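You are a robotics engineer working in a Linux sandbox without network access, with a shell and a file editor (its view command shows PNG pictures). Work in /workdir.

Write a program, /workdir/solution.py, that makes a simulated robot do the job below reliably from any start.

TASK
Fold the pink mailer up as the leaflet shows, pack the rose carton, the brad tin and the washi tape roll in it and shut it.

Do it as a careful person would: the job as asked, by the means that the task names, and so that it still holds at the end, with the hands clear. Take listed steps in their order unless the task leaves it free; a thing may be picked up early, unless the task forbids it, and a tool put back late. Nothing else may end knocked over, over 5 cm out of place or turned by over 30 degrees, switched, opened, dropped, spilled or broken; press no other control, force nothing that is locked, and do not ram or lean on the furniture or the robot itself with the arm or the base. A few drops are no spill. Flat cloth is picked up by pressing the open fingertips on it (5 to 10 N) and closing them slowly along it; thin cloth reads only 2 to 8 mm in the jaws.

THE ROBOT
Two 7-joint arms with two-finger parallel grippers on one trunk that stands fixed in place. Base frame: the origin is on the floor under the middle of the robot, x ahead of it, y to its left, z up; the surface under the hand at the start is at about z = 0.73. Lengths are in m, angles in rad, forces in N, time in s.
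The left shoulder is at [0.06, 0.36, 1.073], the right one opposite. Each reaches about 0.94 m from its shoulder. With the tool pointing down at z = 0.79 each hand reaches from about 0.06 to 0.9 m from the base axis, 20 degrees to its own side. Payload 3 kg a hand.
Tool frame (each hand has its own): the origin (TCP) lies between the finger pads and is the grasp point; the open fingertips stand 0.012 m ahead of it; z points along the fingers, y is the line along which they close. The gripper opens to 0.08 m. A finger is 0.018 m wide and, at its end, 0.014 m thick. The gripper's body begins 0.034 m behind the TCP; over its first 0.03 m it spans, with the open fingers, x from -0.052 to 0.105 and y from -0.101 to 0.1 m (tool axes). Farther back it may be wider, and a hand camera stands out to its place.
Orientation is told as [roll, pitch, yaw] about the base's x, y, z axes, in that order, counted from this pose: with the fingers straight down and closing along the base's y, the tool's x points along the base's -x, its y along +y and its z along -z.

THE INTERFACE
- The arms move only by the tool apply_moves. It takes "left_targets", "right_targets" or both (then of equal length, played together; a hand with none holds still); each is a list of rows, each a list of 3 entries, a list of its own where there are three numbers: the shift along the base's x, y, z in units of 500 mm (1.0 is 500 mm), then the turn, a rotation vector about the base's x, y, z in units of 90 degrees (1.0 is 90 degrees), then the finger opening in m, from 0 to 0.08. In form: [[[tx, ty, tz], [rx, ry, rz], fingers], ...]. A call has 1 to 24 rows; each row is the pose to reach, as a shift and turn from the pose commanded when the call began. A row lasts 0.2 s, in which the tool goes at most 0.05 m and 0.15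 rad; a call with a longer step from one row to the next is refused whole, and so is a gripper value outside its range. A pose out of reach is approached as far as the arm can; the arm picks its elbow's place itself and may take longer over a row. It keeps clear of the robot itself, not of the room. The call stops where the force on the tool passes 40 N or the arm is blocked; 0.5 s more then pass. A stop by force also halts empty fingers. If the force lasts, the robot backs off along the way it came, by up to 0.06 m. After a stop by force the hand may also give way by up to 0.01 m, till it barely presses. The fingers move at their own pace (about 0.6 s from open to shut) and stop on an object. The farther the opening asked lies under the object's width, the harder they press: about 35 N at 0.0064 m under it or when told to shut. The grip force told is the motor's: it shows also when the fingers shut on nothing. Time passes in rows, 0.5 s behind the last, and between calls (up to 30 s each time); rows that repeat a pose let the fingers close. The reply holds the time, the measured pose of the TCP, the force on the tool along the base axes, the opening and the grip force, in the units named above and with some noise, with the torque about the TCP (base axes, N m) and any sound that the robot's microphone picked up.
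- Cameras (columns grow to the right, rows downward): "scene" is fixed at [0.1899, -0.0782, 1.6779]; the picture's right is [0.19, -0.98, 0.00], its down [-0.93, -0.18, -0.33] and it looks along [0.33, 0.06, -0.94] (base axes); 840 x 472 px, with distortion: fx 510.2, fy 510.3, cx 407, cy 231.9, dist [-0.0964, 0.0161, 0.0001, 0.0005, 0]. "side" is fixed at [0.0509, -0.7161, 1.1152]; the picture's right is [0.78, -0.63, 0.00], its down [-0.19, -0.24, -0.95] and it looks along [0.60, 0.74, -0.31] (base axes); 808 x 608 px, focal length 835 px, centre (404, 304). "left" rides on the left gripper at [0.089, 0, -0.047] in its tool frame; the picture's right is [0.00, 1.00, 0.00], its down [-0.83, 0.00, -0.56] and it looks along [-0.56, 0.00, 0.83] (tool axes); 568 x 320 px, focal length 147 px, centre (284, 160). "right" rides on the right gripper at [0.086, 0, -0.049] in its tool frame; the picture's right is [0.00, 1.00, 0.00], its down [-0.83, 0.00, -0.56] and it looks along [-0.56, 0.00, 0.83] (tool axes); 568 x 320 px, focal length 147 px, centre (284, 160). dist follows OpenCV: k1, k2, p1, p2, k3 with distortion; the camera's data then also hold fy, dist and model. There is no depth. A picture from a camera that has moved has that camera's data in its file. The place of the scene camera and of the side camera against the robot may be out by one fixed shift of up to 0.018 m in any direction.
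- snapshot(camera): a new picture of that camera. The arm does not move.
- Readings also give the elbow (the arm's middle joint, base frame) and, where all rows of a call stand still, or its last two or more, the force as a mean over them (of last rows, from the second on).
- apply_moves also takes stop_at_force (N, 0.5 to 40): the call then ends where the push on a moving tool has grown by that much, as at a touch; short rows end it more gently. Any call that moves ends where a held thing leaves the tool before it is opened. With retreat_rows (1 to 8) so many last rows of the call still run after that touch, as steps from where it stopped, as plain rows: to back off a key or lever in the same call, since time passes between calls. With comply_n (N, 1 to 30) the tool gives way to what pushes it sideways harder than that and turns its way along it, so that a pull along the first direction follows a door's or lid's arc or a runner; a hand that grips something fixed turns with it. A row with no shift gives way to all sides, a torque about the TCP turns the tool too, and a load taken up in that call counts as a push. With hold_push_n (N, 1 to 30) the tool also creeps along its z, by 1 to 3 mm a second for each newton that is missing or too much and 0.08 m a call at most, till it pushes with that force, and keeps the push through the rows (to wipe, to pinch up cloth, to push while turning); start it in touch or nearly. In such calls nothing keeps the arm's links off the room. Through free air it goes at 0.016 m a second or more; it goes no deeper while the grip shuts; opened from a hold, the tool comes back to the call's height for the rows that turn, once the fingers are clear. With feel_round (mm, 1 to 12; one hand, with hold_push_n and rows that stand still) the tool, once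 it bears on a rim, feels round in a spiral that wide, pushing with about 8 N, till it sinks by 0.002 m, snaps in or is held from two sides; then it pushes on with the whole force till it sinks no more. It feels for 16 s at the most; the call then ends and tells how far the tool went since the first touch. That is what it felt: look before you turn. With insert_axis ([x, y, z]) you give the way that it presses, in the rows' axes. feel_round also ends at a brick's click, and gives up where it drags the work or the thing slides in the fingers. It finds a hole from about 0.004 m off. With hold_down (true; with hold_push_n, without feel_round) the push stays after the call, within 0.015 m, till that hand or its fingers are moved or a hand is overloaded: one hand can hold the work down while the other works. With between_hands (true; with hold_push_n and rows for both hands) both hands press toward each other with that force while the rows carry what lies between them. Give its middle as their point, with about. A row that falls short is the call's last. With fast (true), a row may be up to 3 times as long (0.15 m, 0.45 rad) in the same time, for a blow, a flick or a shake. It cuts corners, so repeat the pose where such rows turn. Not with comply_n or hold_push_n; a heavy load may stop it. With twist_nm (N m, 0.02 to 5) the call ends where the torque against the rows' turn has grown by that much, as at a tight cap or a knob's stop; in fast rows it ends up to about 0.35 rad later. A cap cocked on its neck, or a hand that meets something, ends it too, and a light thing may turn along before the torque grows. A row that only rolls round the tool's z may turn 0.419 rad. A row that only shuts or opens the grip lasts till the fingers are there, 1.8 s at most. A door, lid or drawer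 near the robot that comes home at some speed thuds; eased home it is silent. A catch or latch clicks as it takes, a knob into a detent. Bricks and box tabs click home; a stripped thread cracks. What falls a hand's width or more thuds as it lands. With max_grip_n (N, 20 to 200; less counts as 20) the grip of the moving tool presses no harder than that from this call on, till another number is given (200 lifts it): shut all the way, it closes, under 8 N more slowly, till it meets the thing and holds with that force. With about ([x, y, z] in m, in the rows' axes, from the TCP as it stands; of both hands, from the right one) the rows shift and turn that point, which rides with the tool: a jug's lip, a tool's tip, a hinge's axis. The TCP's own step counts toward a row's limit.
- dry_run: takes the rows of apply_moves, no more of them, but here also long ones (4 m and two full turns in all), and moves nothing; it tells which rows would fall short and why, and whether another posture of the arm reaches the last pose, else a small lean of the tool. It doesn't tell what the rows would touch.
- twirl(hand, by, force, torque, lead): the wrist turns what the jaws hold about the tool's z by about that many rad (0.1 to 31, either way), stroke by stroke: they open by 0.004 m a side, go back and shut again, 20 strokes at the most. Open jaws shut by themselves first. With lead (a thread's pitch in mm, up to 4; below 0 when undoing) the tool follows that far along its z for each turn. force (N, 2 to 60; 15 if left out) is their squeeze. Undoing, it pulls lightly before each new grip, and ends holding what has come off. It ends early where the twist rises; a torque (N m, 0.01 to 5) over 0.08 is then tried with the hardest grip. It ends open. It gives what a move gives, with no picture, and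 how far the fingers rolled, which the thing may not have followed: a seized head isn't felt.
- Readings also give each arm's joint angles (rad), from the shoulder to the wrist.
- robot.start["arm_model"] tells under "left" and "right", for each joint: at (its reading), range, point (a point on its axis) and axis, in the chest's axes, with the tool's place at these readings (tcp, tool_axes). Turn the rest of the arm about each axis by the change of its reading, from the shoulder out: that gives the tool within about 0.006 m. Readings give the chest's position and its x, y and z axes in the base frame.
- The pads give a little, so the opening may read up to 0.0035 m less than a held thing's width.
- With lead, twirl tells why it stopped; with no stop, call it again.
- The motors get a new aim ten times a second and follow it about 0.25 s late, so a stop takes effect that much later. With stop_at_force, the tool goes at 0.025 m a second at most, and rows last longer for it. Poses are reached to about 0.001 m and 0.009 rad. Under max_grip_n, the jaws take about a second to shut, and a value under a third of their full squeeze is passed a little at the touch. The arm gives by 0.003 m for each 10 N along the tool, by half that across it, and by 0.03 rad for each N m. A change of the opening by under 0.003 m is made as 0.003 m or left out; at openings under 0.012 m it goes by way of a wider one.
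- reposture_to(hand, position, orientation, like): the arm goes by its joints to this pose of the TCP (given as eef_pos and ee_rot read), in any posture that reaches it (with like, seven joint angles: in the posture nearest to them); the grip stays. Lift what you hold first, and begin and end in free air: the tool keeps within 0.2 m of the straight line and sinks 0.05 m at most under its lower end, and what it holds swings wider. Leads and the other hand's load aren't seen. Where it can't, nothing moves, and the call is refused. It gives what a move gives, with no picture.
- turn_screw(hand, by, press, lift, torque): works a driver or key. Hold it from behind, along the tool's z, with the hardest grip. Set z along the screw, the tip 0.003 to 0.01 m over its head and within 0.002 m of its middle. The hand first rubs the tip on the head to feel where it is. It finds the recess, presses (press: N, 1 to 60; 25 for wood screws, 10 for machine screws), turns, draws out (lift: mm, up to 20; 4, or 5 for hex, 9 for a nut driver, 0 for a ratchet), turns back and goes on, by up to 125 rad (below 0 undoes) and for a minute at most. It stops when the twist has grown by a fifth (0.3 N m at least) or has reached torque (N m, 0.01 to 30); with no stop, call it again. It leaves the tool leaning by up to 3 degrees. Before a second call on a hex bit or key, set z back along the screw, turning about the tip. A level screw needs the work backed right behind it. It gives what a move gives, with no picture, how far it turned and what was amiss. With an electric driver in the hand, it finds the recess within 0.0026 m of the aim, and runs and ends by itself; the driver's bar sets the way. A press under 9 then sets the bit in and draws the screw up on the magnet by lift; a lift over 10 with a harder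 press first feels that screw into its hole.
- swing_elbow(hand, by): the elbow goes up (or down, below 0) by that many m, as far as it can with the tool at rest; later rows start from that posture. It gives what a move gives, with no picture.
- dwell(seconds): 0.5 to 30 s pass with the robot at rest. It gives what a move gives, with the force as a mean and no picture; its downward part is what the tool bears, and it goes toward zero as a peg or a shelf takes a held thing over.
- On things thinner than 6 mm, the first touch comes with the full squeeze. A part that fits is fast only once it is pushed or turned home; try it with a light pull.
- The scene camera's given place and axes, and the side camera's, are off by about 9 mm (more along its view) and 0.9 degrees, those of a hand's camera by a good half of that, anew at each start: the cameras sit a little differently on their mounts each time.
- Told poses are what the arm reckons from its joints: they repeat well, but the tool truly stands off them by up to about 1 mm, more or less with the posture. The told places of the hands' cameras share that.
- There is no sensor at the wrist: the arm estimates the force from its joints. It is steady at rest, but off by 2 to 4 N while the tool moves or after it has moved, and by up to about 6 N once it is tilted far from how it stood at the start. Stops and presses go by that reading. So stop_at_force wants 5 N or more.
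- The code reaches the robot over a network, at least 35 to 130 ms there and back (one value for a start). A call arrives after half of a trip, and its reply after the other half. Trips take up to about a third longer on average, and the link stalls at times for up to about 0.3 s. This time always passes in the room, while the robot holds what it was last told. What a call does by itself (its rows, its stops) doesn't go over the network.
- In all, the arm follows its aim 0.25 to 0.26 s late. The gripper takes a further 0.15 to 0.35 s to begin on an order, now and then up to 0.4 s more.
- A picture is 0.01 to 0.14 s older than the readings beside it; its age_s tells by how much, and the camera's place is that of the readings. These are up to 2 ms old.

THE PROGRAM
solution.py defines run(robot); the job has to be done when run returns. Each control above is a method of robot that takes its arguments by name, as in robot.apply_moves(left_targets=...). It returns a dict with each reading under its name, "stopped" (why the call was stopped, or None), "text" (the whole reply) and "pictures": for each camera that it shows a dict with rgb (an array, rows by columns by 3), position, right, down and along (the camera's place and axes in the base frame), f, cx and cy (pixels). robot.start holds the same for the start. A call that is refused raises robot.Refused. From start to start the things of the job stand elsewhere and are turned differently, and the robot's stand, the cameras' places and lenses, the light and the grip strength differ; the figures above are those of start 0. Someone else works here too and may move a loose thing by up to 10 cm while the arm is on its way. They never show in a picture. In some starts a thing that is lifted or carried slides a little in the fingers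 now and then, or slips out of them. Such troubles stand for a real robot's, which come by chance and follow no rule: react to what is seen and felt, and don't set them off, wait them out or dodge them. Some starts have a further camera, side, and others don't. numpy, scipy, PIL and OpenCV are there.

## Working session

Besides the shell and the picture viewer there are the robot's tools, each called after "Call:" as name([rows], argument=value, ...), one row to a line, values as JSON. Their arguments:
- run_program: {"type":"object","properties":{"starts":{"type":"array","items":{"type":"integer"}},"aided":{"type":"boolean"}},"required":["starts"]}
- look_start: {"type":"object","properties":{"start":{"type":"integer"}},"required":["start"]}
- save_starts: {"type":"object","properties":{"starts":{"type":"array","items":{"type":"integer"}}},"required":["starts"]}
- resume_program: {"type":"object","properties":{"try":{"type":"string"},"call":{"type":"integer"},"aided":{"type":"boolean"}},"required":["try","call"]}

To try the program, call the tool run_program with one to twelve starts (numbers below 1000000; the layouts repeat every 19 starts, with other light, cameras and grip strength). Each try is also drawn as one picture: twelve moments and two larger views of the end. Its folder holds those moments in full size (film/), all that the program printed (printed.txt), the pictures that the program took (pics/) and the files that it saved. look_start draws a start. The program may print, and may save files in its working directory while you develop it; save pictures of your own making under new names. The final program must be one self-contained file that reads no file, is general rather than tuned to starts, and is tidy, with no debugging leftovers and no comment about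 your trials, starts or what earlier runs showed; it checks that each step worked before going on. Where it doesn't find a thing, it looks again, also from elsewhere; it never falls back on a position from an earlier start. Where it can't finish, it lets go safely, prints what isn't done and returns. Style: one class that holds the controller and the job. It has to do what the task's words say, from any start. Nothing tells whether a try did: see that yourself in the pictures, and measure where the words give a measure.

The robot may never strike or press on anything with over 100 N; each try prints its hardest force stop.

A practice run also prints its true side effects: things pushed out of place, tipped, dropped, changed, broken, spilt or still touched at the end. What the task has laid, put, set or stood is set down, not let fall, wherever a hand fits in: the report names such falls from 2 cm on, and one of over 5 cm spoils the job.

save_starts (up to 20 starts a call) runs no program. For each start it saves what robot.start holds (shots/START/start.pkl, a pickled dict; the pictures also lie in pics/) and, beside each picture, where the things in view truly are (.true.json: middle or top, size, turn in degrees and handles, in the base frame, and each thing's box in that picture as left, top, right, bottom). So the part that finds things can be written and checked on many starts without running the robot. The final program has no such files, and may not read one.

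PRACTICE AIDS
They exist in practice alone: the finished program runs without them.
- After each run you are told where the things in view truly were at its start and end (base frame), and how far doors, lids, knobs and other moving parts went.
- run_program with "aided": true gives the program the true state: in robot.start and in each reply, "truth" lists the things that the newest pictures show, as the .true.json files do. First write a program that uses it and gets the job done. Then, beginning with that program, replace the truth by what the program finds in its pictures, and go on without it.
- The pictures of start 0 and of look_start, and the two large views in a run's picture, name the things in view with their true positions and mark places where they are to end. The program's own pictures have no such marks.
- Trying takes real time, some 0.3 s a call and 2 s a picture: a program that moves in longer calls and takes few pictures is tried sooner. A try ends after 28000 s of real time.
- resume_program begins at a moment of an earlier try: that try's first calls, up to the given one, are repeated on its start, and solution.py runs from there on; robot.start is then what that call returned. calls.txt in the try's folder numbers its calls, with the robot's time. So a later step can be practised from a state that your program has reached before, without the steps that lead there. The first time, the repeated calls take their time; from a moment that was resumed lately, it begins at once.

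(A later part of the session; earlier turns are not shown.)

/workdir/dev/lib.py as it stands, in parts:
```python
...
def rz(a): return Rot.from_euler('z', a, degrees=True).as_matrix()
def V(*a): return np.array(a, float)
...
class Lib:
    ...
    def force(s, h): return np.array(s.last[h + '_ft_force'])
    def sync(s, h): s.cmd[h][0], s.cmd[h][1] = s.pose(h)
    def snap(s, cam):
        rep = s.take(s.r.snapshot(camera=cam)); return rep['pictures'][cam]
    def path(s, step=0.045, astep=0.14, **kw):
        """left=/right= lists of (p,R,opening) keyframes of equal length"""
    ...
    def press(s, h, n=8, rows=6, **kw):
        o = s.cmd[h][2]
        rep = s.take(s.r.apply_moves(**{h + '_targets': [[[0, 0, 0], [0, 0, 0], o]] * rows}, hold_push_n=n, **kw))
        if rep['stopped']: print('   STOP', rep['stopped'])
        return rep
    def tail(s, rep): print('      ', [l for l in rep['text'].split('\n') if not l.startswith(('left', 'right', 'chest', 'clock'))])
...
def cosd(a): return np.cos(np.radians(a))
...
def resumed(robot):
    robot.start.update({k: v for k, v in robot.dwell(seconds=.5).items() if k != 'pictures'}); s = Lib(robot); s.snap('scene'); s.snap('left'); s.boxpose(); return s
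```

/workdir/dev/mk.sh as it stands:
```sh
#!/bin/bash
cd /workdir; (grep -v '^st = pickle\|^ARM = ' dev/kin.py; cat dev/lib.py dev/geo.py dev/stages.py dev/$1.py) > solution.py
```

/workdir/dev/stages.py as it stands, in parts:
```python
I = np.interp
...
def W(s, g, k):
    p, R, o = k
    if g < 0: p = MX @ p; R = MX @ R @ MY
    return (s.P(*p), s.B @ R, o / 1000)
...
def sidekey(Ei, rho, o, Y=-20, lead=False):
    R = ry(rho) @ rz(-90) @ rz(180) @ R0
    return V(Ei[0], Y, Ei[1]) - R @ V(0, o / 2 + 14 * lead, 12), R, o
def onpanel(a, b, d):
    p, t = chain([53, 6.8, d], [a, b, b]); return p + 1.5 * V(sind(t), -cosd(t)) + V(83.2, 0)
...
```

```bash
cd /workdir && cat dev/stages.py && cat dev/e11.py dev/e12.py && cat dev/geo.py
```

```text
I = np.interp
def kf(s, pt, R, off, o): R = s.B @ R; return (s.tcp(pt, R, off), R, o)
def front(s):
    B = s.B; h = 'left'; N = ('front wall',); X = 45
    s.post('left', s.P(X, -170, 140), B @ rz(180) @ R0, 35); s.post('right', s.P(-10, 70, 140), B @ rx(-15) @ rz(-90) @ R0)
    s.hold2('right', (-15, 29, 3), B @ rx(-17) @ rz(-90) @ R0, 0.08, n=18, off=(8, 0, 11.5))
    def at(u, z): return kf(s, (X, -51.5 - u, z), rx(-1) @ rz(180) @ R0, (0, -29, 12), .03)
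    def k1(a): return at(50 * cosd(a) + 1.7 * sind(a), 1.5 + 50 * sind(a) - 1.7 * cosd(a))
    s.go(h, *at(70, 120)); s.go(h, *at(60, 20)); s.go(h, *at(60, -.2), step=.004); s.go(h, *k1(0), step=.002)
    stroke(s, h, k1, 0, 52); s.path(left=[at(48, 47), at(70, 50)]); s.ang('rel', [h], *N)
    def at2(u, z, t=0): return kf(s, (X - 10, -51.5 - u, z), rx(t) @ rz(90) @ R0, (-9, 0, 12), .03)
    def k2(a): t = I(a, [25, 60, 90, 140], [0, 15, 22, 22]); return at2(*edge_pt([52.5], [a], t, I(a, [15, 65, 140], [9, 10, 7]), 0), t)
    s.path(left=[at2(75, 50), at2(62, 20)]); s.go(h, *at2(58, 5), step=.005); s.go(h, *k2(15), step=.004)
    stroke(s, h, k2, 15, 143, 4); s.ang('max', [h], *N); s.show(''); stroke(s, h, k2, 143, 60, 8); s.ang('rel', [h], *N)
    s.go(h, *at2(50, 130)); s.go('right', s.cmd['right'][0] + V(0, 0, .1))
def back(s):
    s.snap('scene'); s.boxpose(); B = s.B; h = 'right'; X = 20; L = [53, 99.6, 46]
    Rh = B @ rx(17) @ rz(90) @ R0
    s.post(h, s.P(X, 270, 130), B @ R0); s.post('left', s.P(25, -60, 150), Rh, 45)
    s.hold2('left', (25, -27, 3), Rh, 0.08, n=18, off=(8, 0, 11.5))
    def at(u, z): return kf(s, (X, 51.5 + u, z), R0, (0, -14, 12), 0.)
    def k1(a): return at(*edge_pt(L, [a, 1.15 * a, .35 * a], 0, 0, 2))
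    s.go(h, *at(206, 70)); s.go(h, *at(206, -.2), step=.005); s.go(h, *k1(0), step=.002)
    N = ('back wall', 'lid', 'tuck flap', 'front wall'); a0 = 0
    for a in (12, 22):
        stroke(s, h, k1, a0, a, 1 if a < 13 else 2); a0 = a; s.ang(str(a), ['scene', 'right'], *N)
    s.path(right=[at(190, 140), at(225, 70)], step=.02); s.ang('rel', ['scene'], *N)
    def at2(u, z, t): return kf(s, (X, 51.5 + u, z), rx(-t) @ rz(-90) @ R0, (-9, 0, 12), .02)
    def k2(a):
        l = I(a, [0, 10, 20, 40, 70], [6, 16, 25, 38, 54]); t = I(a, [0, 12], [0, 28])
        return at2(*edge_pt(L, [a, l, .25 * l], t, I(a, [0, 20], [14, 16]), I(a, [0, 10, 25], [2, 1, 0])), t)
    s.path(right=[at2(215, 70, 0), at2(207, 25, 0)]); s.path(right=[at2(205, 2, 0), at2(196.5, 2, 0)], step=.004); a0 = 0
    for a in (12, 35, 65):
        stroke(s, h, k2, a0, a, 1 if a < 13 else 2); a0 = a; s.ang(str(a), ['scene', 'right'], *N)
    s.path(right=[at2(40, 182, 28), at2(110, 150, 28), at2(170, 110, 28), at2(190, 170, 20)], step=.03); s.ang('rel', ['scene', 'left', 'right'], *N)
    a0, l0 = [s.T['pink mailer ' + n]['now'] for n in N[:2]]
    def pinch(a, l, o, back=0, gam=35):
        Rf, t = frames({'back': a, 'lid': l})['lid']; z = -V(-sind(gam), cosd(gam), 0); x = V(-cosd(gam), -sind(gam), 0)
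        return (s.P(*(Rf @ (V(-98, 170, 1.5) - back * z) + t)), B @ Rf @ np.c_[x, np.cross(z, x), z], o)
    p, R, _ = pinch(a0, l0 + 8, .08, 90); s.post(h, p + V(0, 0, .02), R, 45, .08)
    s.path(right=[pinch(a0, l0 + 5, .08, 50), pinch(a0, l0 + 3, .08)], step=.02); s.snap('right')
    s.path(right=[pinch(a0, l0 + 3, o) for o in (.06, .045, .03, .02, .012, 0, 0, 0)]); s.show('pinched'); s.ang('pinch', ['scene'], *N)
    def k3(a): return pinch(a, I(a, [a0, 70, 90, 143], [l0 + 3, 10, -5, -60]), 0.)
    for a in (70, 110, 143):
        stroke(s, h, k3, a0 if a == 70 else a1, a, 4); a1 = a; s.ang(str(a), ['scene', 'right'], *N); s.show('')
    stroke(s, h, lambda a: pinch(a, I(a, [76, 143], [-20, -60]), 0.), 143, 76, 5)
    s.path(right=[pinch(76, -20, .07)] * 3 + [pinch(76, -20, .07, 90)]); s.ang('rel', ['scene', 'right'], *N)
    s.go('left', s.cmd['left'][0] + V(0, 0, .02), step=.01); s.go('left', s.cmd['left'][0] + V(0, 0, .12))
MX = np.diag([-1., 1, 1]); MY = np.diag([1., -1, 1])
def W(s, g, k):
    p, R, o = k
    if g < 0: p = MX @ p; R = MX @ R @ MY
    return (s.P(*p), s.B @ R, o / 1000)
def holder(w, o, up=0, X=-55, lean=28, h=43):
    Rf, t = frames({'front': w})['front']; R = rx(90 - w) @ ry(-lean) @ R0
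    return Rf @ V(X, -51.5 - h, 1.5) + t - up * R[:, 2], R, o
def sup(R, o, n, f):
    nl = n @ R; return V(9 * np.clip(nl[0] * 4, -1, 1), (f * o / 2 + f * 7) + 7 * np.clip(nl[1] * 4, -1, 1) if f else (o / 2 + 14) * np.clip(nl[1] * 4, -1, 1), 12)
def kback(e, w, off=0, up=0):
    r = I(e, [0, 60, 135], [36, 33, 30]); h = I(e, [0, 60, 135], [26, 26, 30])
    Rf, t = frames({'back': w, 'bearR': e})['bearR']; c = Rf @ V(80 + r, 51.5 + h, -off) + t
    psi = I(e, [0, 15, 75, 135], [0, 0, 75, 85]); tilt = I(e, [0, 30, 75, 100, 135], [30, 28, 12, 10, 10]); o = I(e, [0, 15, 45, 90, 120], [60, 60, 36, 24, 24])
    R = ry(I(e, [45, 110], [0, 15])) @ rz(-psi) @ ry(tilt) @ rz(180) @ R0
    return c - R @ sup(R, o, Rf @ V(0, 0, 1), -1) + V(0, 0, up), R, o
def kfront(e, w, off=0, up=0):
    Rf, t = frames({'front': w, 'fearR': e})['fearR']; c = Rf @ V(80 + 33, -51.5 - 26, -off) + t
    R = ry(I(e, [0, 90, 135], [15, 15, 18])) @ rz(-80) @ rz(180) @ R0
    return c - R @ sup(R, 0, Rf @ V(0, 0, 1), 0) + V(0, 0, up), R, 0
def grab(s, g, w=71, **kw):
    h = 'left' if g > 0 else 'right'; p, R, o = W(s, g, holder(w, 40, 70, **kw)); s.post(h, p + V(0, 0, .02), R, 55, o)
    s.path(**{h: [W(s, g, holder(w, 40, 40, **kw)), W(s, g, holder(w, 40, **kw))]}, step=.025)
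    s.path(**{h: [W(s, g, holder(w, o, **kw)) for o in (25, 12, 0, 0, 0)]}); s.path(**{h: [W(s, g, holder(a, 0, **kw)) for a in np.linspace(w, 88, 5)]}); s.show('grab', [h])
def ungrab(s, g, w=73, **kw):
    h = 'left' if g > 0 else 'right'
    s.path(**{h: [W(s, g, holder(a, 0, **kw)) for a in np.linspace(88, w, 5)] + [W(s, g, holder(w, 30, **kw))] * 3 + [W(s, g, (holder(w, 30, **kw)[0] + V(0, 0, 45), holder(w, 30, **kw)[1], 30)), W(s, g, (V(-150, -50, 190), R0, 30))]}, step=.03)
def carry(s, g, c, yaw):
    h = 'left' if g > 0 else 'right'; y0 = np.degrees(np.arctan2(s.B[1, 0], s.B[0, 0])); y0 += 360 * round((yaw - y0) / 360); c0 = s.c; keys = []
    for t in np.linspace(0, 1, 20)[1:]: s.B = rz(y0 + (yaw - y0) * t); s.c = c0 + (V(*c, .73) - c0) * t; keys.append(W(s, g, holder(88, 0)))
    s.path(**{h: keys}); s.show('carried', [h])
def ears(s, g):
    h = 'right' if g > 0 else 'left'; n = 'right' if g > 0 else 'left'; N = ('back wall', 'front wall', n + ' back ear', n + ' front ear'); cams = ['scene', 'left', 'right']
    def kb(e, **kw): return W(s, g, kback(e, I(e, [0, 20, 60, 90, 135], [72, 80, 80, 72, 64]), **kw))
    p, R, o = kb(0, off=14); out = s.B @ V(g * .05, 0, .07); s.post(h, p + out + V(0, 0, .03), R, 40, o)
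    s.path(**{h: [(p + out * [1, 1, .3], R, o), (p, R, o), kb(0)]}, step=.015); a0 = 0
    for e in (45, 90, 143): stroke(s, h, kb, a0, e, 5); a0 = e; s.ang(str(e), cams, *N)
    stroke(s, h, kb, 143, 75, 8); s.go(h, *kb(75, off=6, up=70)); s.ang('rel', cams, *N)
    def kq(e, **kw): return W(s, g, kfront(e, 88, **kw))
    s.path(**{h: [kq(0, off=8, up=70), kq(0, off=8)]}, step=.025)
    stroke(s, h, kq, 0, 143, 5); s.ang('max', cams, *N); s.show(''); stroke(s, h, kq, 143, 60, 8); s.go(h, *kq(60, up=110)); s.ang('rel', cams, *N)
SL = [53, 6.8, 51]
def roll(k, phi):
    Q = ry(-phi); p = V(-83.2, 0, 0); return (p + Q @ (k[0] - p), Q @ k[1], k[2])
def sidekey(Ei, rho, o, Y=-20, lead=False):
    R = ry(rho) @ rz(-90) @ rz(180) @ R0
    return V(Ei[0], Y, Ei[1]) - R @ V(0, o / 2 + 14 * lead, 12), R, o
def onpanel(a, b, d):
    p, t = chain([53, 6.8, d], [a, b, b]); return p + 1.5 * V(sind(t), -cosd(t)) + V(83.2, 0)
def side(s, g, first=True, **hk):
    h, m = ('right', 'left')[::g]; n = 'right ' if g > 0 else 'left '; cams = ['scene', 'left', 'right']
    N = (n + 'outer wall', n + 'wall top', n + 'inner wall', 'back wall', 'front wall', n + 'back ear', n + 'front ear'); H = holder(88, 0, **hk)
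    def go(*k, **kw): return s.path(**{h: [W(s, g, x) for x in k]}, **kw)
    def log(t, cams=cams):
        for c in cams: s.snap(c)
        b = s.T['pink mailer']; print(t, [s.T.get('pink mailer ' + x, {}).get('now') for x in N], b['centre'], b['yaw'], b['tilt'], np.round(s.force(h), 1), s.last[h + '_opening'], s.last.get('sound', ''))
    def k1(a, off=0):
        b = I(a, [0, 30, 60, 80, 90], [0, 15, 25, 33, 41]); rho = I(a, [9, 35, 90], [0, 30, 36]); o = I(a, [35, 60], [0, 52])
        return sidekey(edge_pt(SL, [a, b, b], rho, I(a, [9, 40], [14, 9]), I(a, [9, 30], [1.5, 0])) + V(83.2 + off, 0), rho, o, -15, True)
    p, R, o = W(s, g, sidekey((212, 110), 0, 0, lead=True)); s.post(h, p, R, 35, o)
    s.path(**{m: [W(s, g, roll(H, 5))]}, astep=.03); go(sidekey((204, 25), 0, 0, lead=True), step=.03); go(sidekey((202, 9), 0, 0, lead=True), sidekey((191.5, 9), 0, 0, lead=True), step=.004)
    s.path(**{m: [W(s, g, H)], h: [W(s, g, k1(8.5))]}, astep=.015); a0 = 8.5; log('8', [h])
    for a in (45, 90): go(*[k1(x) for x in np.linspace(a0, a, 16)[1:]]); a0 = a; log(str(a), ['scene', h])
    def k2(b, pre=0):
        Ei = onpanel(90, b, 28); rho = I(b, [45, 60, 80], [36, 18, 0]); return sidekey(Ei, rho, max((84.7 - Ei[0]) / cosd(rho) - pre, 0), -15)
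    b0 = 45; go(k2(43), k2(44), k2(45), k2(45)); log('b45')
    if first: ungrab(s, g); log('free'); presshold(s, g); log('pressed')
    for b in (65, 80, 90): rep = go(*[k2(x) for x in np.linspace(b0, b, 8)[1:]]); b0 = b; log('b%d' % b); s.tail(rep)
    for pre in (4,):
        rep = go(*[k2(90, pre)] * 4); log('sq'); s.tail(rep)
    k = k2(90); go(*[(k[0], k[1], 30)] * 3, (k[0] + V(0, 0, 50), k[1], 30), (k[0] + V(60, 0, 150), k[1], 30), step=.02); log('up')
    if first: s.go(m, s.cmd[m][0] + V(0, 0, .012), step=.004); s.go(m, s.cmd[m][0] + s.B @ V(-g * .05, -.05, .1)); log('alone')
def presshold(s, g, wf=71, wb=66):
    h = 'left' if g > 0 else 'right'; R = ry(-12) @ R0
    def c1(w): return 51.5 + 51 * cosd(w) - 22 * sind(w), 1.5 + 51 * sind(w) + 22 * cosd(w)
    def k(t, dz):
        (yf, zf), (yb, zb) = c1(wf + (90 - wf) * t), c1(wb + (90 - wb) * t)
        return W(s, g, (V(-85, (yb - yf) / 2, (zf + zb) / 2 + dz) - R @ V(0, 0, 12), R, min(80, 80 + yf + yb - c1(wf)[0] - c1(wb)[0])))
    p, Q, o = k(0, 80); s.post(h, p, Q, 45, o); s.go(h, *k(0, 10), step=.03); s.go(h, *k(0, 2), step=.004); f0 = s.force(h)
    for d in range(0, 10):
        s.go(h, *k(0, -d)); f = s.force(h) - f0
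        if f[2] > 10: break
    s.ang('press %d %s' % (d, np.round(f, 1)), ['scene', h], 'back wall', 'front wall')
    s.path(**{h: [k(t, -d) for t in np.linspace(0, 1.08, 13)[1:]]}); s.ang('closed', ['scene', h], 'back wall', 'front wall', 'right back ear', 'right front ear'); s.show('', [h])
def run(robot):
    s = resumed(robot); s.B = rz(-90); s.c = V(.4995, -.0595, .73); s.cmd['right'][2] = 0
    side(s, -1)
def run(robot):
    s = resumed(robot); s.B = rz(-90.5); s.c = V(.4995, -.0638, .73); g = -1; h, m = 'left', 'right'; n = 'left '
    N = (n + 'outer wall', n + 'wall top', n + 'inner wall', 'back wall', 'front wall', 'right back ear', 'right front ear')
    def go(*k, **kw): return s.path(**{h: [W(s, g, x) for x in k]}, **kw)
    def log(t):
        for c in ('scene', 'left', 'right'): s.snap(c)
        b = s.T['pink mailer']; print(t, [s.T.get('pink mailer ' + x, {}).get('now') for x in N], b['centre'], b['yaw'], np.round(s.force(h)), np.round(s.force(m)), s.last[h + '_opening'], s.last[m + '_eef_pos'][2])
    def k2(b, pre=0):
        Ei = onpanel(90, b, 28); rho = I(b, [45, 60, 80], [36, 18, 0]); return sidekey(Ei, rho, max((84.7 - Ei[0]) / cosd(rho) - pre, 0), -15)
    for b in (65, 70, 74, 77, 80, 83, 86, 90):
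        rep = go(k2(b), k2(b), step=.003); log(b)
        if len(rep['text'].split('\n')) > 20: s.tail(rep)
    for pre in (4, 8): rep = go(*[k2(90, pre)] * 3); log('sq'); s.tail(rep)
    k = k2(90); go(*[(k[0], k[1], 30)] * 3, (k[0] + V(0, 0, 50), k[1], 30), (k[0] + V(60, 0, 150), k[1], 30), step=.02); log('up')
    s.go(m, s.cmd[m][0] + V(0, 0, .012), step=.004); s.go(m, s.cmd[m][0] + s.B @ V(-g * .05, -.05, .1)); log('alone')
def mir(P, sx=1, sy=1): return [(x * sx, y * sy) for x, y in P]
EAR = [(80, 53.5), (125, 54), (125, 87.5), (102, 102.5), (80, 102.5)]
WING = [(72, 108), (85, 112), (97, 120), (107, 132), (114, 150), (114, 182), (72, 198)]
PAN = {'base': (None, None, None, [(-83.2, -51.5), (83.2, -51.5), (83.2, 51.5), (-83.2, 51.5)]),
       'front': ('base', (0, -51.5), (0, -1), [(-80, -51.5), (-80, -104), (80, -104), (80, -51.5)]),
       'back': ('base', (0, 51.5), (0, 1), [(-80, 51.5), (-80, 104.4), (80, 104.4), (80, 51.5)]),
       'lid': ('back', (0, 104.4), (0, 1), [(-72, 104.4), (-72, 204), (72, 204), (72, 104.4)]),
       'tuck': ('lid', (0, 204), (0, 1), [(-69, 204), (-69, 232), (-63, 245), (-50, 250), (50, 250), (63, 245), (69, 232), (69, 204)])}
for n, g in (('L', -1), ('R', 1)):
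    PAN['fear' + n] = ('front', (80 * g, 0), (g, 0), mir(EAR, g, -1)); PAN['bear' + n] = ('back', (80 * g, 0), (g, 0), mir(EAR, g))
    PAN['wing' + n] = ('lid', (72 * g, 0), (g, 0), mir(WING, g))
    PAN['outer' + n] = ('base', (83.2 * g, 0), (g, 0), mir([(83.2, -50), (136.2, -50), (136.2, 50), (83.2, 50)], g))
    PAN['top' + n] = ('outer' + n, (136.2 * g, 0), (g, 0), mir([(136.2, -49), (143, -48), (143, 48), (136.2, 49)], g))
    PAN['inner' + n] = ('top' + n, (143 * g, 0), (g, 0), mir([(143, -47.5), (194, -45.5), (194, -8), (197, -8), (197, 8), (194, 8), (194, 45.5), (143, 47.5)], g))
def frames(A):
    F = {}
    for n, (par, o, d, _) in PAN.items():
        if par is None: F[n] = (np.eye(3), np.zeros(3)); continue
        Q = rod(np.cross(V(*d, 0), V(0, 0, 1)), np.radians(A.get(n, 0))); p = V(*o, 1.5); R, t = F[par]; F[n] = (R @ Q, t + R @ (p - Q @ p))
    return F
```

```bash
cd /workdir && cat dev/model.py | head -120; cat runs/026_start13/printed.txt | tail -50; cat runs/025_start13/calls.txt | sed -n 180,260p
```

```text
import numpy as np, cv2, sys
sys.path.insert(0, '/workdir/dev')
from kin import rod, rx, ry, rz, R0
def V(*a): return np.array(a, float)
def mir(P, sx=1, sy=1): return [(x * sx, y * sy) for x, y in P]
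EAR = [(80, 53.5), (125, 54), (125, 87.5), (102, 102.5), (80, 102.5)]
WING = [(72, 108), (85, 112), (97, 120), (107, 132), (114, 150), (114, 182), (72, 198)]
PAN = {'base': (None, None, None, [(-83.2, -51.5), (83.2, -51.5), (83.2, 51.5), (-83.2, 51.5)]),
       'front': ('base', (0, -51.5), (0, -1), [(-80, -51.5), (-80, -104), (80, -104), (80, -51.5)]),
       'back': ('base', (0, 51.5), (0, 1), [(-80, 51.5), (-80, 104.4), (80, 104.4), (80, 51.5)]),
       'lid': ('back', (0, 104.4), (0, 1), [(-72, 104.4), (-72, 204), (72, 204), (72, 104.4)]),
       'tuck': ('lid', (0, 204), (0, 1), [(-69, 204), (-69, 232), (-63, 245), (-50, 250), (50, 250), (63, 245), (69, 232), (69, 204)])}
for n, g in (('L', -1), ('R', 1)):
    PAN['fear' + n] = ('front', (80 * g, 0), (g, 0), mir(EAR, g, -1)); PAN['bear' + n] = ('back', (80 * g, 0), (g, 0), mir(EAR, g))
    PAN['wing' + n] = ('lid', (72 * g, 0), (g, 0), mir(WING, g))
    PAN['outer' + n] = ('base', (83.2 * g, 0), (g, 0), mir([(83.2, -50), (136.2, -50), (136.2, 50), (83.2, 50)], g))
    PAN['top' + n] = ('outer' + n, (136.2 * g, 0), (g, 0), mir([(136.2, -49), (143, -48), (143, 48), (136.2, 49)], g))
    PAN['inner' + n] = ('top' + n, (143 * g, 0), (g, 0), mir([(143, -47.5), (194, -45.5), (194, -8), (197, -8), (197, 8), (194, 8), (194, 45.5), (143, 47.5)], g))
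def frames(A):
    F = {}
    for n, (par, o, d, _) in PAN.items():
        if par is None: F[n] = (np.eye(3), np.zeros(3)); continue
        Q = rod(np.cross(V(*d, 0), V(0, 0, 1)), np.radians(A.get(n, 0))); p = V(*o, 1.5); R, t = F[par]; F[n] = (R @ Q, t + R @ (p - Q @ p))
    return F
def samples(poly, d=3.):
    P = np.array(poly, float); out = []
    for a, b in zip(P, np.roll(P, -1, 0)): n = int(np.linalg.norm(b - a) / 1.5) + 1; out += [a + (b - a) * k / n for k in range(n)]
    c = P.astype(np.float32)
    out += [(x, y) for x in np.arange(P[:, 0].min(), P[:, 0].max(), d) for y in np.arange(P[:, 1].min(), P[:, 1].max(), d) if cv2.pointPolygonTest(c, (float(x), float(y)), False) > 0]
    return np.c_[np.array(out), np.full(len(out), 1.5)]
SAM = {n: samples(p[3]) for n, p in PAN.items()}
def cloud(A): return {n: SAM[n] @ R.T + t for n, (R, t) in frames(A).items()}
def parts(o):
    """boxes in the tool frame, mm"""
    P = {'body': ((-20, -101, -54), (20, 101, -34)), 'body2': ((-32, -103, -100), (32, 103, -50)), 'block': ((-56, -20, -108), (-30, 20, -56)),
         'cam': ((78, -18, -75), (112, 18, -39)), 'brk': ((30, -12, -90), (85, 12, -56)), 'wrist': ((-45, -45, -260), (45, 45, -100))}
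    for n, g in (('+', 1), ('-', -1)):
        for k, (t, z0, z1, w) in enumerate(((14, -6, 12, 9), (20, -16, -6, 9.5), (26, -34, -16, 10.5))):
            y = sorted((g * o / 2, g * (o / 2 + t))); P['f' + n + str(k)] = ((-w, y[0], z0), (w, y[1], z1))
    return {n: (V(*a), V(*b)) for n, (a, b) in P.items()}
def sdf(P, a, b): q = np.abs(P - (a + b) / 2) - (b - a) / 2; return np.linalg.norm(np.maximum(q, 0), axis=1) + np.minimum(q.max(1), 0)
def corners(a, b, n=2): g = [np.linspace(a[i], b[i], n) for i in range(3)]; return np.stack(np.meshgrid(*g), -1).reshape(-1, 3)
def gaps(p, R, o, A, others=()):
    out = {}; C = cloud(A) if isinstance(A, dict) and 'base' not in A else A; H = parts(o)
    for n, P in C.items():
        Q = (P - p) @ R
        for m, (a, b) in H.items(): k = (m[:2] if m[0] == 'f' else m, n); out[k] = min(out.get(k, 1e9), sdf(Q, a, b).min() - 1.5)
    for m, (a, b) in H.items():
        k = (m[:2] if m[0] == 'f' else m, 'table'); out[k] = min(out.get(k, 1e9), (corners(a, b) @ R.T + p)[:, 2].min())
    for p2, R2, o2 in others:
        Q = (np.vstack([corners(a, b, 8) for a, b in parts(o2).values()]) @ R2.T + p2 - p) @ R
        for m, (a, b) in H.items(): k = (m[:2] if m[0] == 'f' else m, 'hand'); out[k] = min(out.get(k, 1e9), sdf(Q, a, b).min())
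    return out
def report(g, lim=8): return ' '.join('%s/%s %.0f' % (*k, v) for k, v in sorted(g.items(), key=lambda kv: kv[1]) if v < lim)
def draw(items, fn, sc=1.3):
    """items: list of (A, [(p,R,o)...]); three views each"""
    rows = []
    for A, hands in items:
        row = []
        for ax in ((0, 1), (0, 2), (1, 2)):
            im = np.full((int(300 * sc), int(400 * sc), 3), 255, np.uint8); c = V(200, 150 if ax == (0, 1) else 280)
            px = lambda P: np.round((P[:, ax] * [1, -1] + c) * sc).astype(np.int32)
            for n, (R, t) in frames(A).items(): P = np.c_[np.array(PAN[n][3]), np.full(len(PAN[n][3]), 1.5)] @ R.T + t; cv2.polylines(im, [px(P)], True, (80, 80, 220), 1, cv2.LINE_AA)
            for p, R, o in hands:
                for m, (a, b) in parts(o).items(): cv2.polylines(im, [cv2.convexHull(px(corners(a, b) @ R.T + p))], True, (0, 0, 0) if m[0] == 'f' else (150, 150, 150), 1, cv2.LINE_AA)
            row.append(im)
        rows.append(np.hstack(row))
    cv2.imwrite(fn, np.vstack(rows))
65 [89.0, 92.6, 38.1, 89.9, 91.5, 70.5, 74.0] [0.499, -0.064, 0.731] -91.0 [-2.  3.  1.] [-2. -1. 13.] 0.0305 0.7938
70 [90.4, 98.8, 39.3, 89.9, 91.5, 70.5, 74.1] [0.499, -0.064, 0.731] -91.0 [ 3.  2. -3.] [-2. -1. 13.] 0.0252 0.7938
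74 [90.3, 99.0, 51.0, 89.9, 91.5, 70.4, 74.1] [0.499, -0.064, 0.732] -91.0 [-0.  1. -2.] [-2. -1. 12.] 0.0228 0.7938
   STOP stopped in row 2 (left hand): the held thing left the tool; the commanded pose is now the measured one
77 [90.2, 98.8, 54.4, 89.6, 91.4, 69.7, 72.9] [0.499, -0.064, 0.732] -91.0 [ 2. -1. -3.] [-1. -0.  2.] 0.0216 0.7947
       ['stopped in row 2 (left hand): the held thing left the tool; the commanded pose is now the measured one']
   STOP stopped in row 2 (left hand): the held thing left the tool; the commanded pose is now the measured one
80 [89.9, 85.8, 77.6, 87.1, 89.8, 71.7, 75.5] [0.499, -0.065, 0.732] -90.0 [0. 4. 0.] [-1.  0.  1.] 0.0163 0.7954
       ['stopped in row 2 (left hand): the held thing left the tool; the commanded pose is now the measured one']
83 [90.3, 81.3, 83.8, 83.3, 83.9, 70.2, 72.7] [0.5, -0.063, 0.732] -90.0 [-0.  4.  0.] [0. 0. 1.] 0.017 0.7952
86 [90.5, 77.0, 90.4, 83.3, 83.8, 70.2, 73.0] [0.5, -0.064, 0.731] -90.0 [0. 5. 2.] [1. 0. 1.] 0.0156 0.7952
   STOP stopped in row 2 (left hand): the held thing left the tool; the commanded pose is now the measured one
90 [90.2, 69.1, 110.9, 83.3, 83.6, 70.1, 72.7] [0.5, -0.065, 0.732] -90.0 [ 0.  1. -2.] [ 1. -1.  0.] 0.0091 0.7956
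       ['stopped in row 2 (left hand): the held thing left the tool; the commanded pose is now the measured one']
sq [90.4, 68.9, 111.1, 83.3, 83.6, 70.1, 72.7] [0.5, -0.066, 0.731] -90.0 [1. 3. 2.] [ 2. -1.  1.] 0.0091 0.7957
       []
sq [90.4, 69.1, 110.9, 83.3, 83.6, 70.1, 73.1] [0.5, -0.067, 0.732] -90.0 [0. 3. 1.] [ 2. -1.  2.] 0.0091 0.7959
       []
up [90.4, 53.1, 60.3, 77.0, 74.9, 70.1, 72.1] [0.501, -0.063, 0.731] -91.0 [ 1.  0. -2.] [ 0. -2.  1.] 0.0302 0.7956
alone [50.4, 53.1, 60.3, 77.0, 71.5, 70.1, 71.4] [0.501, -0.063, 0.731] -91.0 [ 0.  1. -3.] [-0.  2. -1.] 0.0302 0.9075
180 235.0 s apply_moves
181 238.6 s apply_moves
182 238.7 s snapshot
183 238.8 s snapshot
184 238.9 s snapshot
185 241.8 s apply_moves
186 243.7 s apply_moves
187 244.8 s dwell
188 244.9 s snapshot
189 245.1 s snapshot
190 248.4 s reposture_to
191 249.9 s apply_moves
192 251.1 s apply_moves
193 252.3 s apply_moves
194 254.5 s apply_moves
195 256.3 s apply_moves
196 256.4 s snapshot
197 260.1 s apply_moves
198 260.2 s snapshot
199 260.3 s snapshot
200 263.9 s apply_moves
201 264.0 s snapshot
202 264.1 s snapshot
203 265.5 s apply_moves
204 265.6 s snapshot
205 265.8 s snapshot
206 265.9 s snapshot
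207 269.9 s apply_moves
208 270.0 s snapshot
209 270.1 s snapshot
210 270.2 s snapshot
211 271.6 s reposture_to
212 273.1 s apply_moves
213 274.4 s apply_moves
214 275.6 s apply_moves
215 276.4 s apply_moves
216 277.2 s apply_moves
217 278.0 s apply_moves
218 278.8 s apply_moves
219 279.6 s apply_moves
220 280.4 s apply_moves
221 280.5 s snapshot
222 280.6 s snapshot
223 283.9 s apply_moves
224 283.9 s snapshot
225 284.1 s snapshot
226 284.2 s snapshot
227 284.3 s snapshot
228 284.4 s snapshot
229 286.4 s apply_moves
230 286.5 s snapshot
231 286.6 s snapshot
232 286.7 s snapshot
233 289.0 s apply_moves
234 289.1 s snapshot
235 289.2 s snapshot
236 289.4 s snapshot
237 292.5 s apply_moves
238 292.6 s snapshot
239 292.7 s snapshot
240 292.9 s snapshot
241 294.7 s apply_moves
242 294.8 s snapshot
243 294.9 s snapshot
244 295.1 s snapshot
245 298.1 s apply_moves
246 298.2 s snapshot
247 298.3 s snapshot
248 298.4 s snapshot
249 299.8 s apply_moves
250 301.8 s apply_moves
251 302.0 s snapshot
252 302.1 s snapshot
253 302.2 s snapshot
```

View /workdir/start0/pics/000_scene.png

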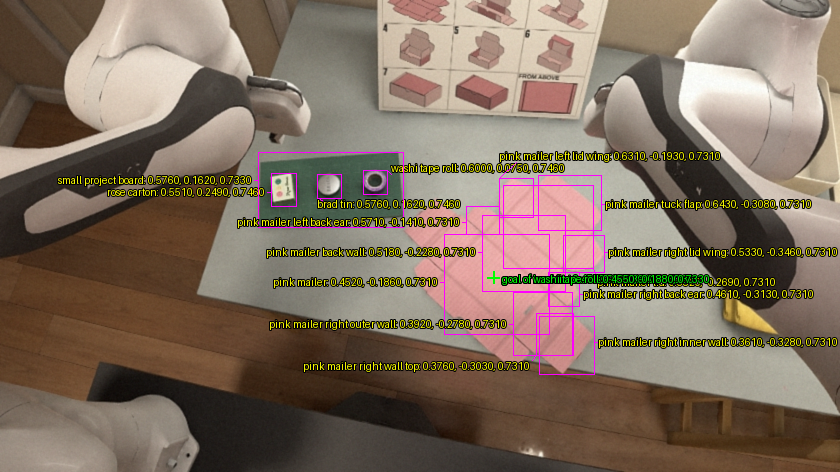

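```bash
cd /workdir && ls runs/026_start13 runs/026_start13/pics | head -80; cat runs/026_start13/calls.txt | tail -62
```

```text
runs/026_start13:
calls.txt
film
film.png
pics
printed.txt
solution.py

runs/026_start13/pics:
271_scene.json
271_scene.png
272_left.json
272_left.png
274_scene.json
274_scene.png
275_left.json
275_left.png
276_right.json
276_right.png
278_scene.json
278_scene.png
279_left.json
279_left.png
280_right.json
280_right.png
282_scene.json
282_scene.png
283_left.json
283_left.png
284_right.json
284_right.png
286_scene.json
286_scene.png
287_left.json
287_left.png
288_right.json
288_right.png
290_scene.json
290_scene.png
291_left.json
291_left.png
292_right.json
292_right.png
294_scene.json
294_scene.png
295_left.json
295_left.png
296_right.json
296_right.png
298_scene.json
298_scene.png
299_left.json
299_left.png
300_right.json
300_right.png
302_scene.json
302_scene.png
303_left.json
303_left.png
304_right.json
304_right.png
306_scene.json
306_scene.png
307_left.json
307_left.png
308_right.json
308_right.png
310_scene.json
310_scene.png
311_left.json
311_left.png
312_right.json
312_right.png
314_scene.json
314_scene.png
315_left.json
315_left.png
316_right.json
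316_right.png
319_scene.json
220 280.4 s apply_moves
221 280.5 s snapshot
222 280.6 s snapshot
223 283.9 s apply_moves
224 283.9 s snapshot
225 284.1 s snapshot
226 284.2 s snapshot
227 284.3 s snapshot
228 284.4 s snapshot
229 286.4 s apply_moves
230 287.5 s dwell
231 287.6 s snapshot
232 287.7 s snapshot
233 289.4 s apply_moves
234 289.6 s snapshot
235 289.6 s snapshot
236 289.8 s snapshot
237 290.8 s apply_moves
238 291.0 s snapshot
239 291.1 s snapshot
240 291.2 s snapshot
241 292.7 s apply_moves
242 292.8 s snapshot
243 292.9 s snapshot
244 293.1 s snapshot
245 294.5 s apply_moves
246 294.6 s snapshot
247 294.8 s snapshot
248 294.9 s snapshot
249 296.5 s apply_moves
250 296.6 s snapshot
251 296.7 s snapshot
252 296.8 s snapshot
253 298.6 s apply_moves
254 298.6 s snapshot
255 298.8 s snapshot
256 298.9 s snapshot
257 300.6 s apply_moves
258 300.7 s snapshot
259 300.8 s snapshot
260 300.9 s snapshot
261 302.9 s apply_moves
262 303.0 s snapshot
263 303.3 s snapshot
264 303.4 s snapshot
265 305.1 s apply_moves
266 305.2 s snapshot
267 305.3 s snapshot
268 305.4 s snapshot
269 306.7 s apply_moves
270 306.8 s snapshot
271 306.9 s snapshot
272 307.0 s snapshot
273 310.0 s apply_moves
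274 310.1 s snapshot
275 310.2 s snapshot
276 310.3 s snapshot
277 311.7 s apply_moves
278 312.9 s apply_moves
279 313.0 s snapshot
280 313.1 s snapshot
281 313.2 s snapshot
```

```bash
cd /workdir && python3 -c "
import cv2,numpy as np
ims=[]
for n in (287,295,303,307):
    a=cv2.imread('runs/026_start13/pics/%d_left.png'%n); b=cv2.imread('runs/026_start13/pics/%d_right.png'%(n+1))
    ims.append(np.hstack([cv2.resize(a[40:280,140:430],None,fx=2.4,fy=2.4,interpolation=cv2.INTER_CUBIC),cv2.resize(b[40:280,140:430],None,fx=2.4,fy=2.4,interpolation=cv2.INTER_CUBIC)]))
cv2.imwrite('v/a.png',np.vstack([ims[1],ims[3]]))
"
```

```text
(no output)
```

View /workdir/v/a.png

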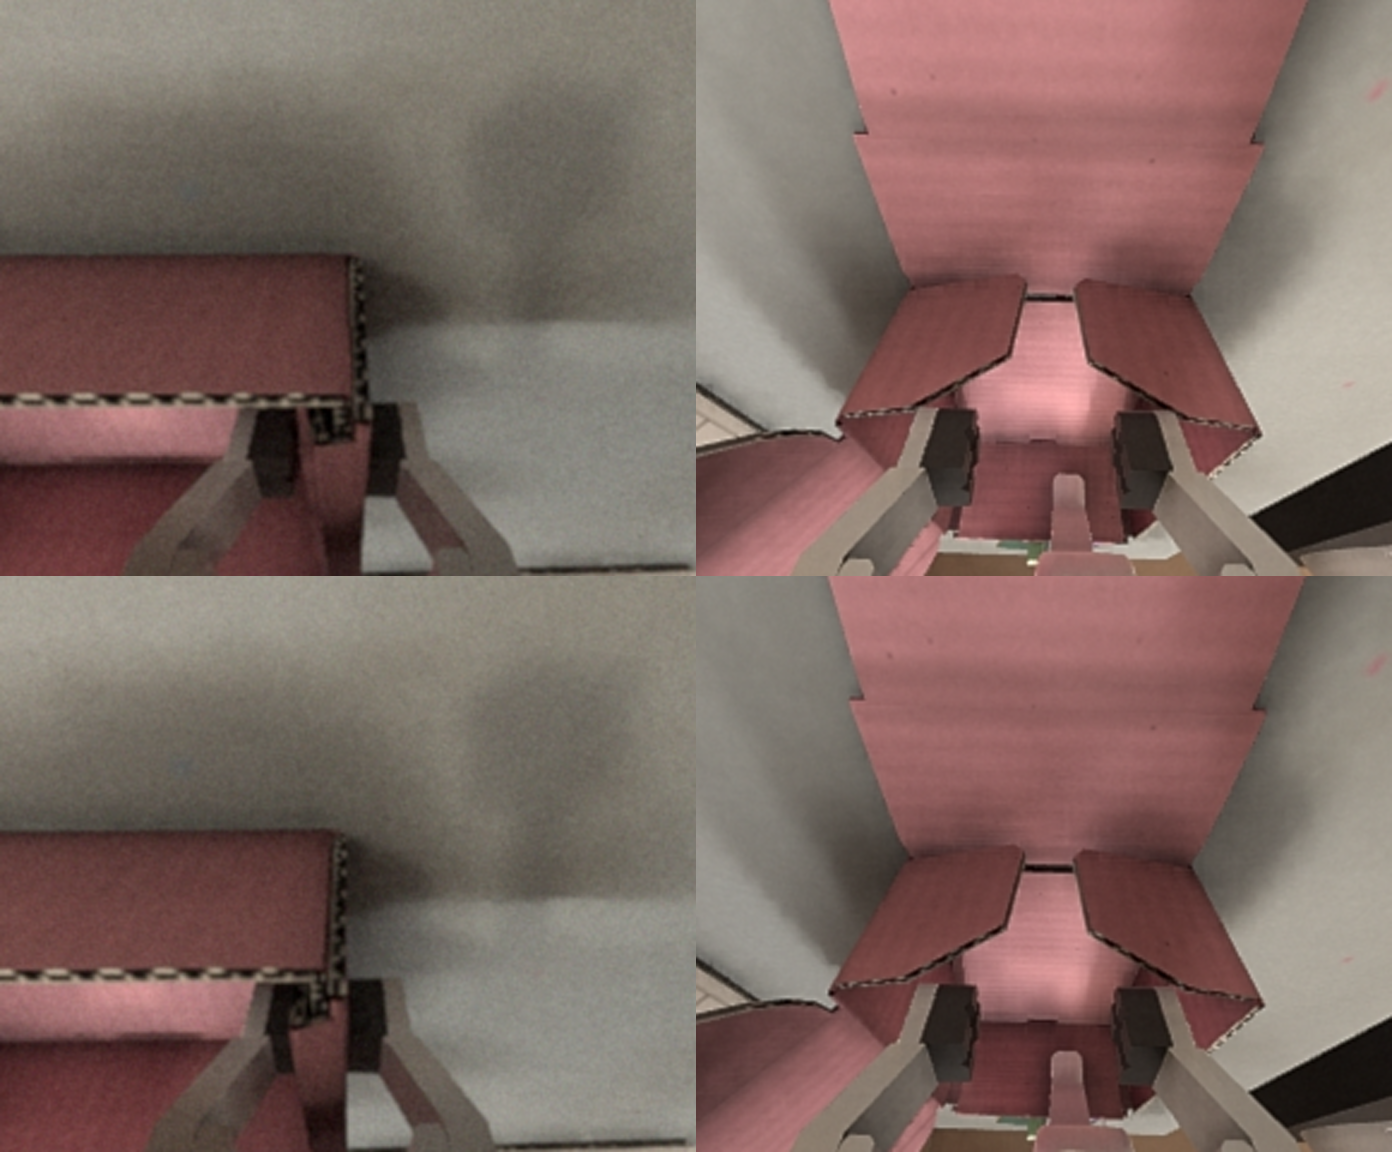

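View /workdir/runs/026_start13/film.png

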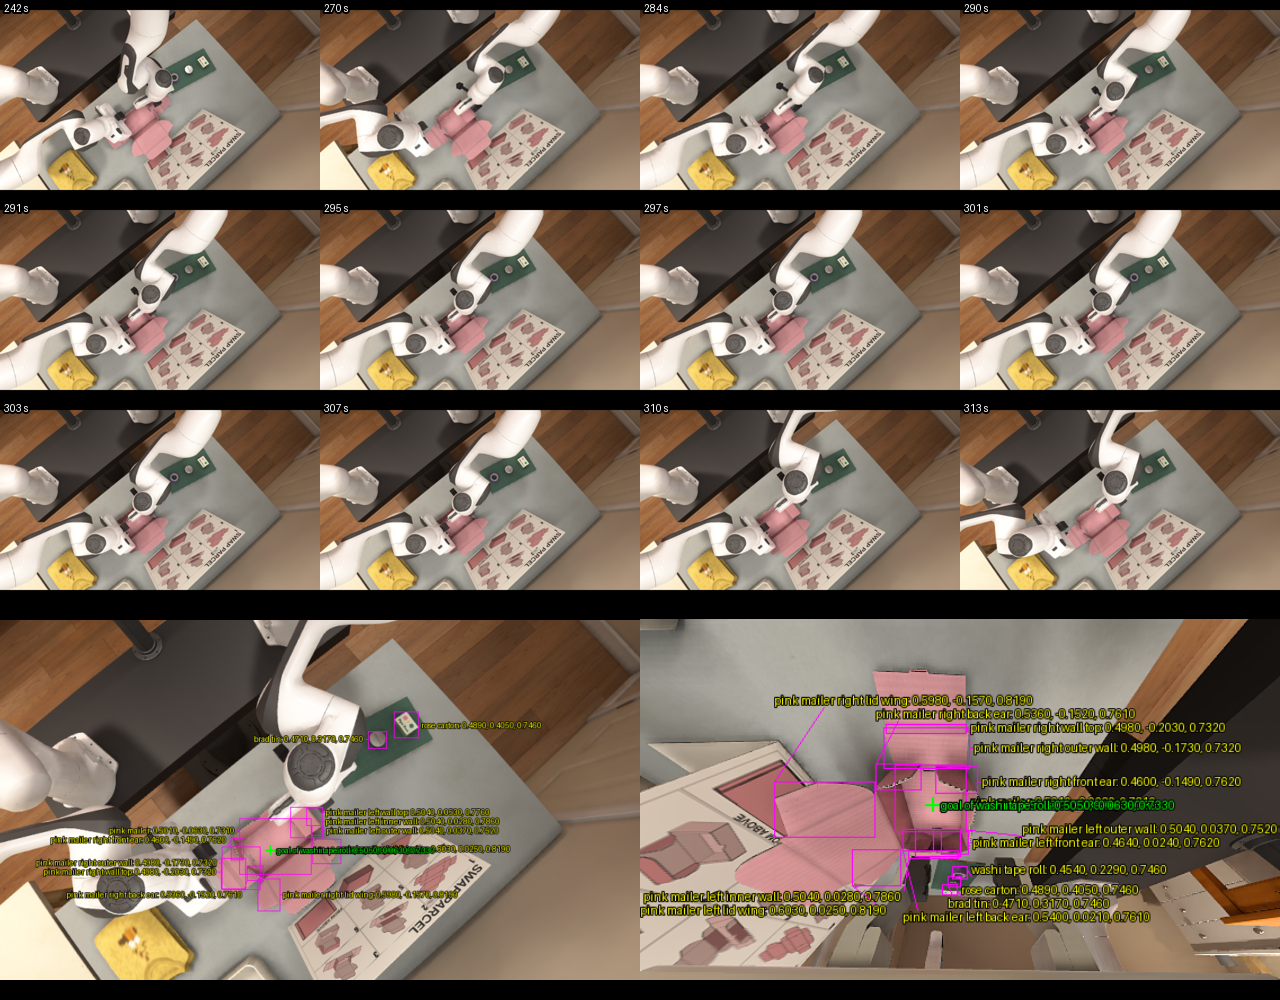

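```bash
cd /workdir && cat > dev/e13.py <<'EOF'
def run(robot):
    s = resumed(robot); s.B = rz(-90.5); s.c = V(.4995, -.0638, .73); g = -1; h, m = 'left', 'right'; n = 'left '
    N = (n + 'outer wall', n + 'wall top', n + 'inner wall', 'back wall', 'front wall', 'right back ear', 'right front ear')
    def go(*k, **kw):
        for _ in range(4):
            rep = s.path(**{h: [W(s, g, x) for x in k]}, **kw)
            if 'click' in rep['text']: s.tail(rep)
            if not rep['stopped']: break
        return rep
    def log(t):
        for c in ('scene', 'left', 'right'): s.snap(c)
        b = s.T['pink mailer']; print(t, [s.T.get('pink mailer ' + x, {}).get('now') for x in N], b['centre'], b['yaw'], np.round(s.force(h)), np.round(s.force(m)), s.last[h + '_opening'], s.last[m + '_eef_pos'][2])
    def k2(b, pre=0):
        Ei = onpanel(90, b, 28); rho = I(b, [45, 60, 80], [36, 18, 0]); return sidekey(Ei, rho, max((84.7 - Ei[0]) / cosd(rho) - pre, 0), -15)
    s.cmd[m][2] = s.last[m + '_opening']
    rep = s.press(m, 14, 8, hold_down=True); s.tail(rep); log('hd')
    for b in (65, 74, 80, 83, 86, 90):
        rep = go(k2(b), k2(b), step=.003); log(b)
    for pre in (4,): rep = go(*[k2(90, pre)] * 3); log('sq'); s.tail(rep)
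    k = k2(90, 4)
    for d in (2, 4, 6): rep = go(*[(k[0] - V(0, 0, d), k[1], k[2])] * 2); log('down%d' % d); s.tail(rep)
    k = k2(90); go(*[(k[0], k[1], 30)] * 3, (k[0] + V(0, 0, 50), k[1], 30), (k[0] + V(60, 0, 150), k[1], 30), step=.02); log('up')
    s.sync(m); s.go(m, s.cmd[m][0] + V(0, 0, .012), step=.004); s.go(m, s.cmd[m][0] + s.B @ V(-g * .05, -.05, .1)); log('alone')
EOF
dev/mk.sh e13
```

```text
(no output)
```

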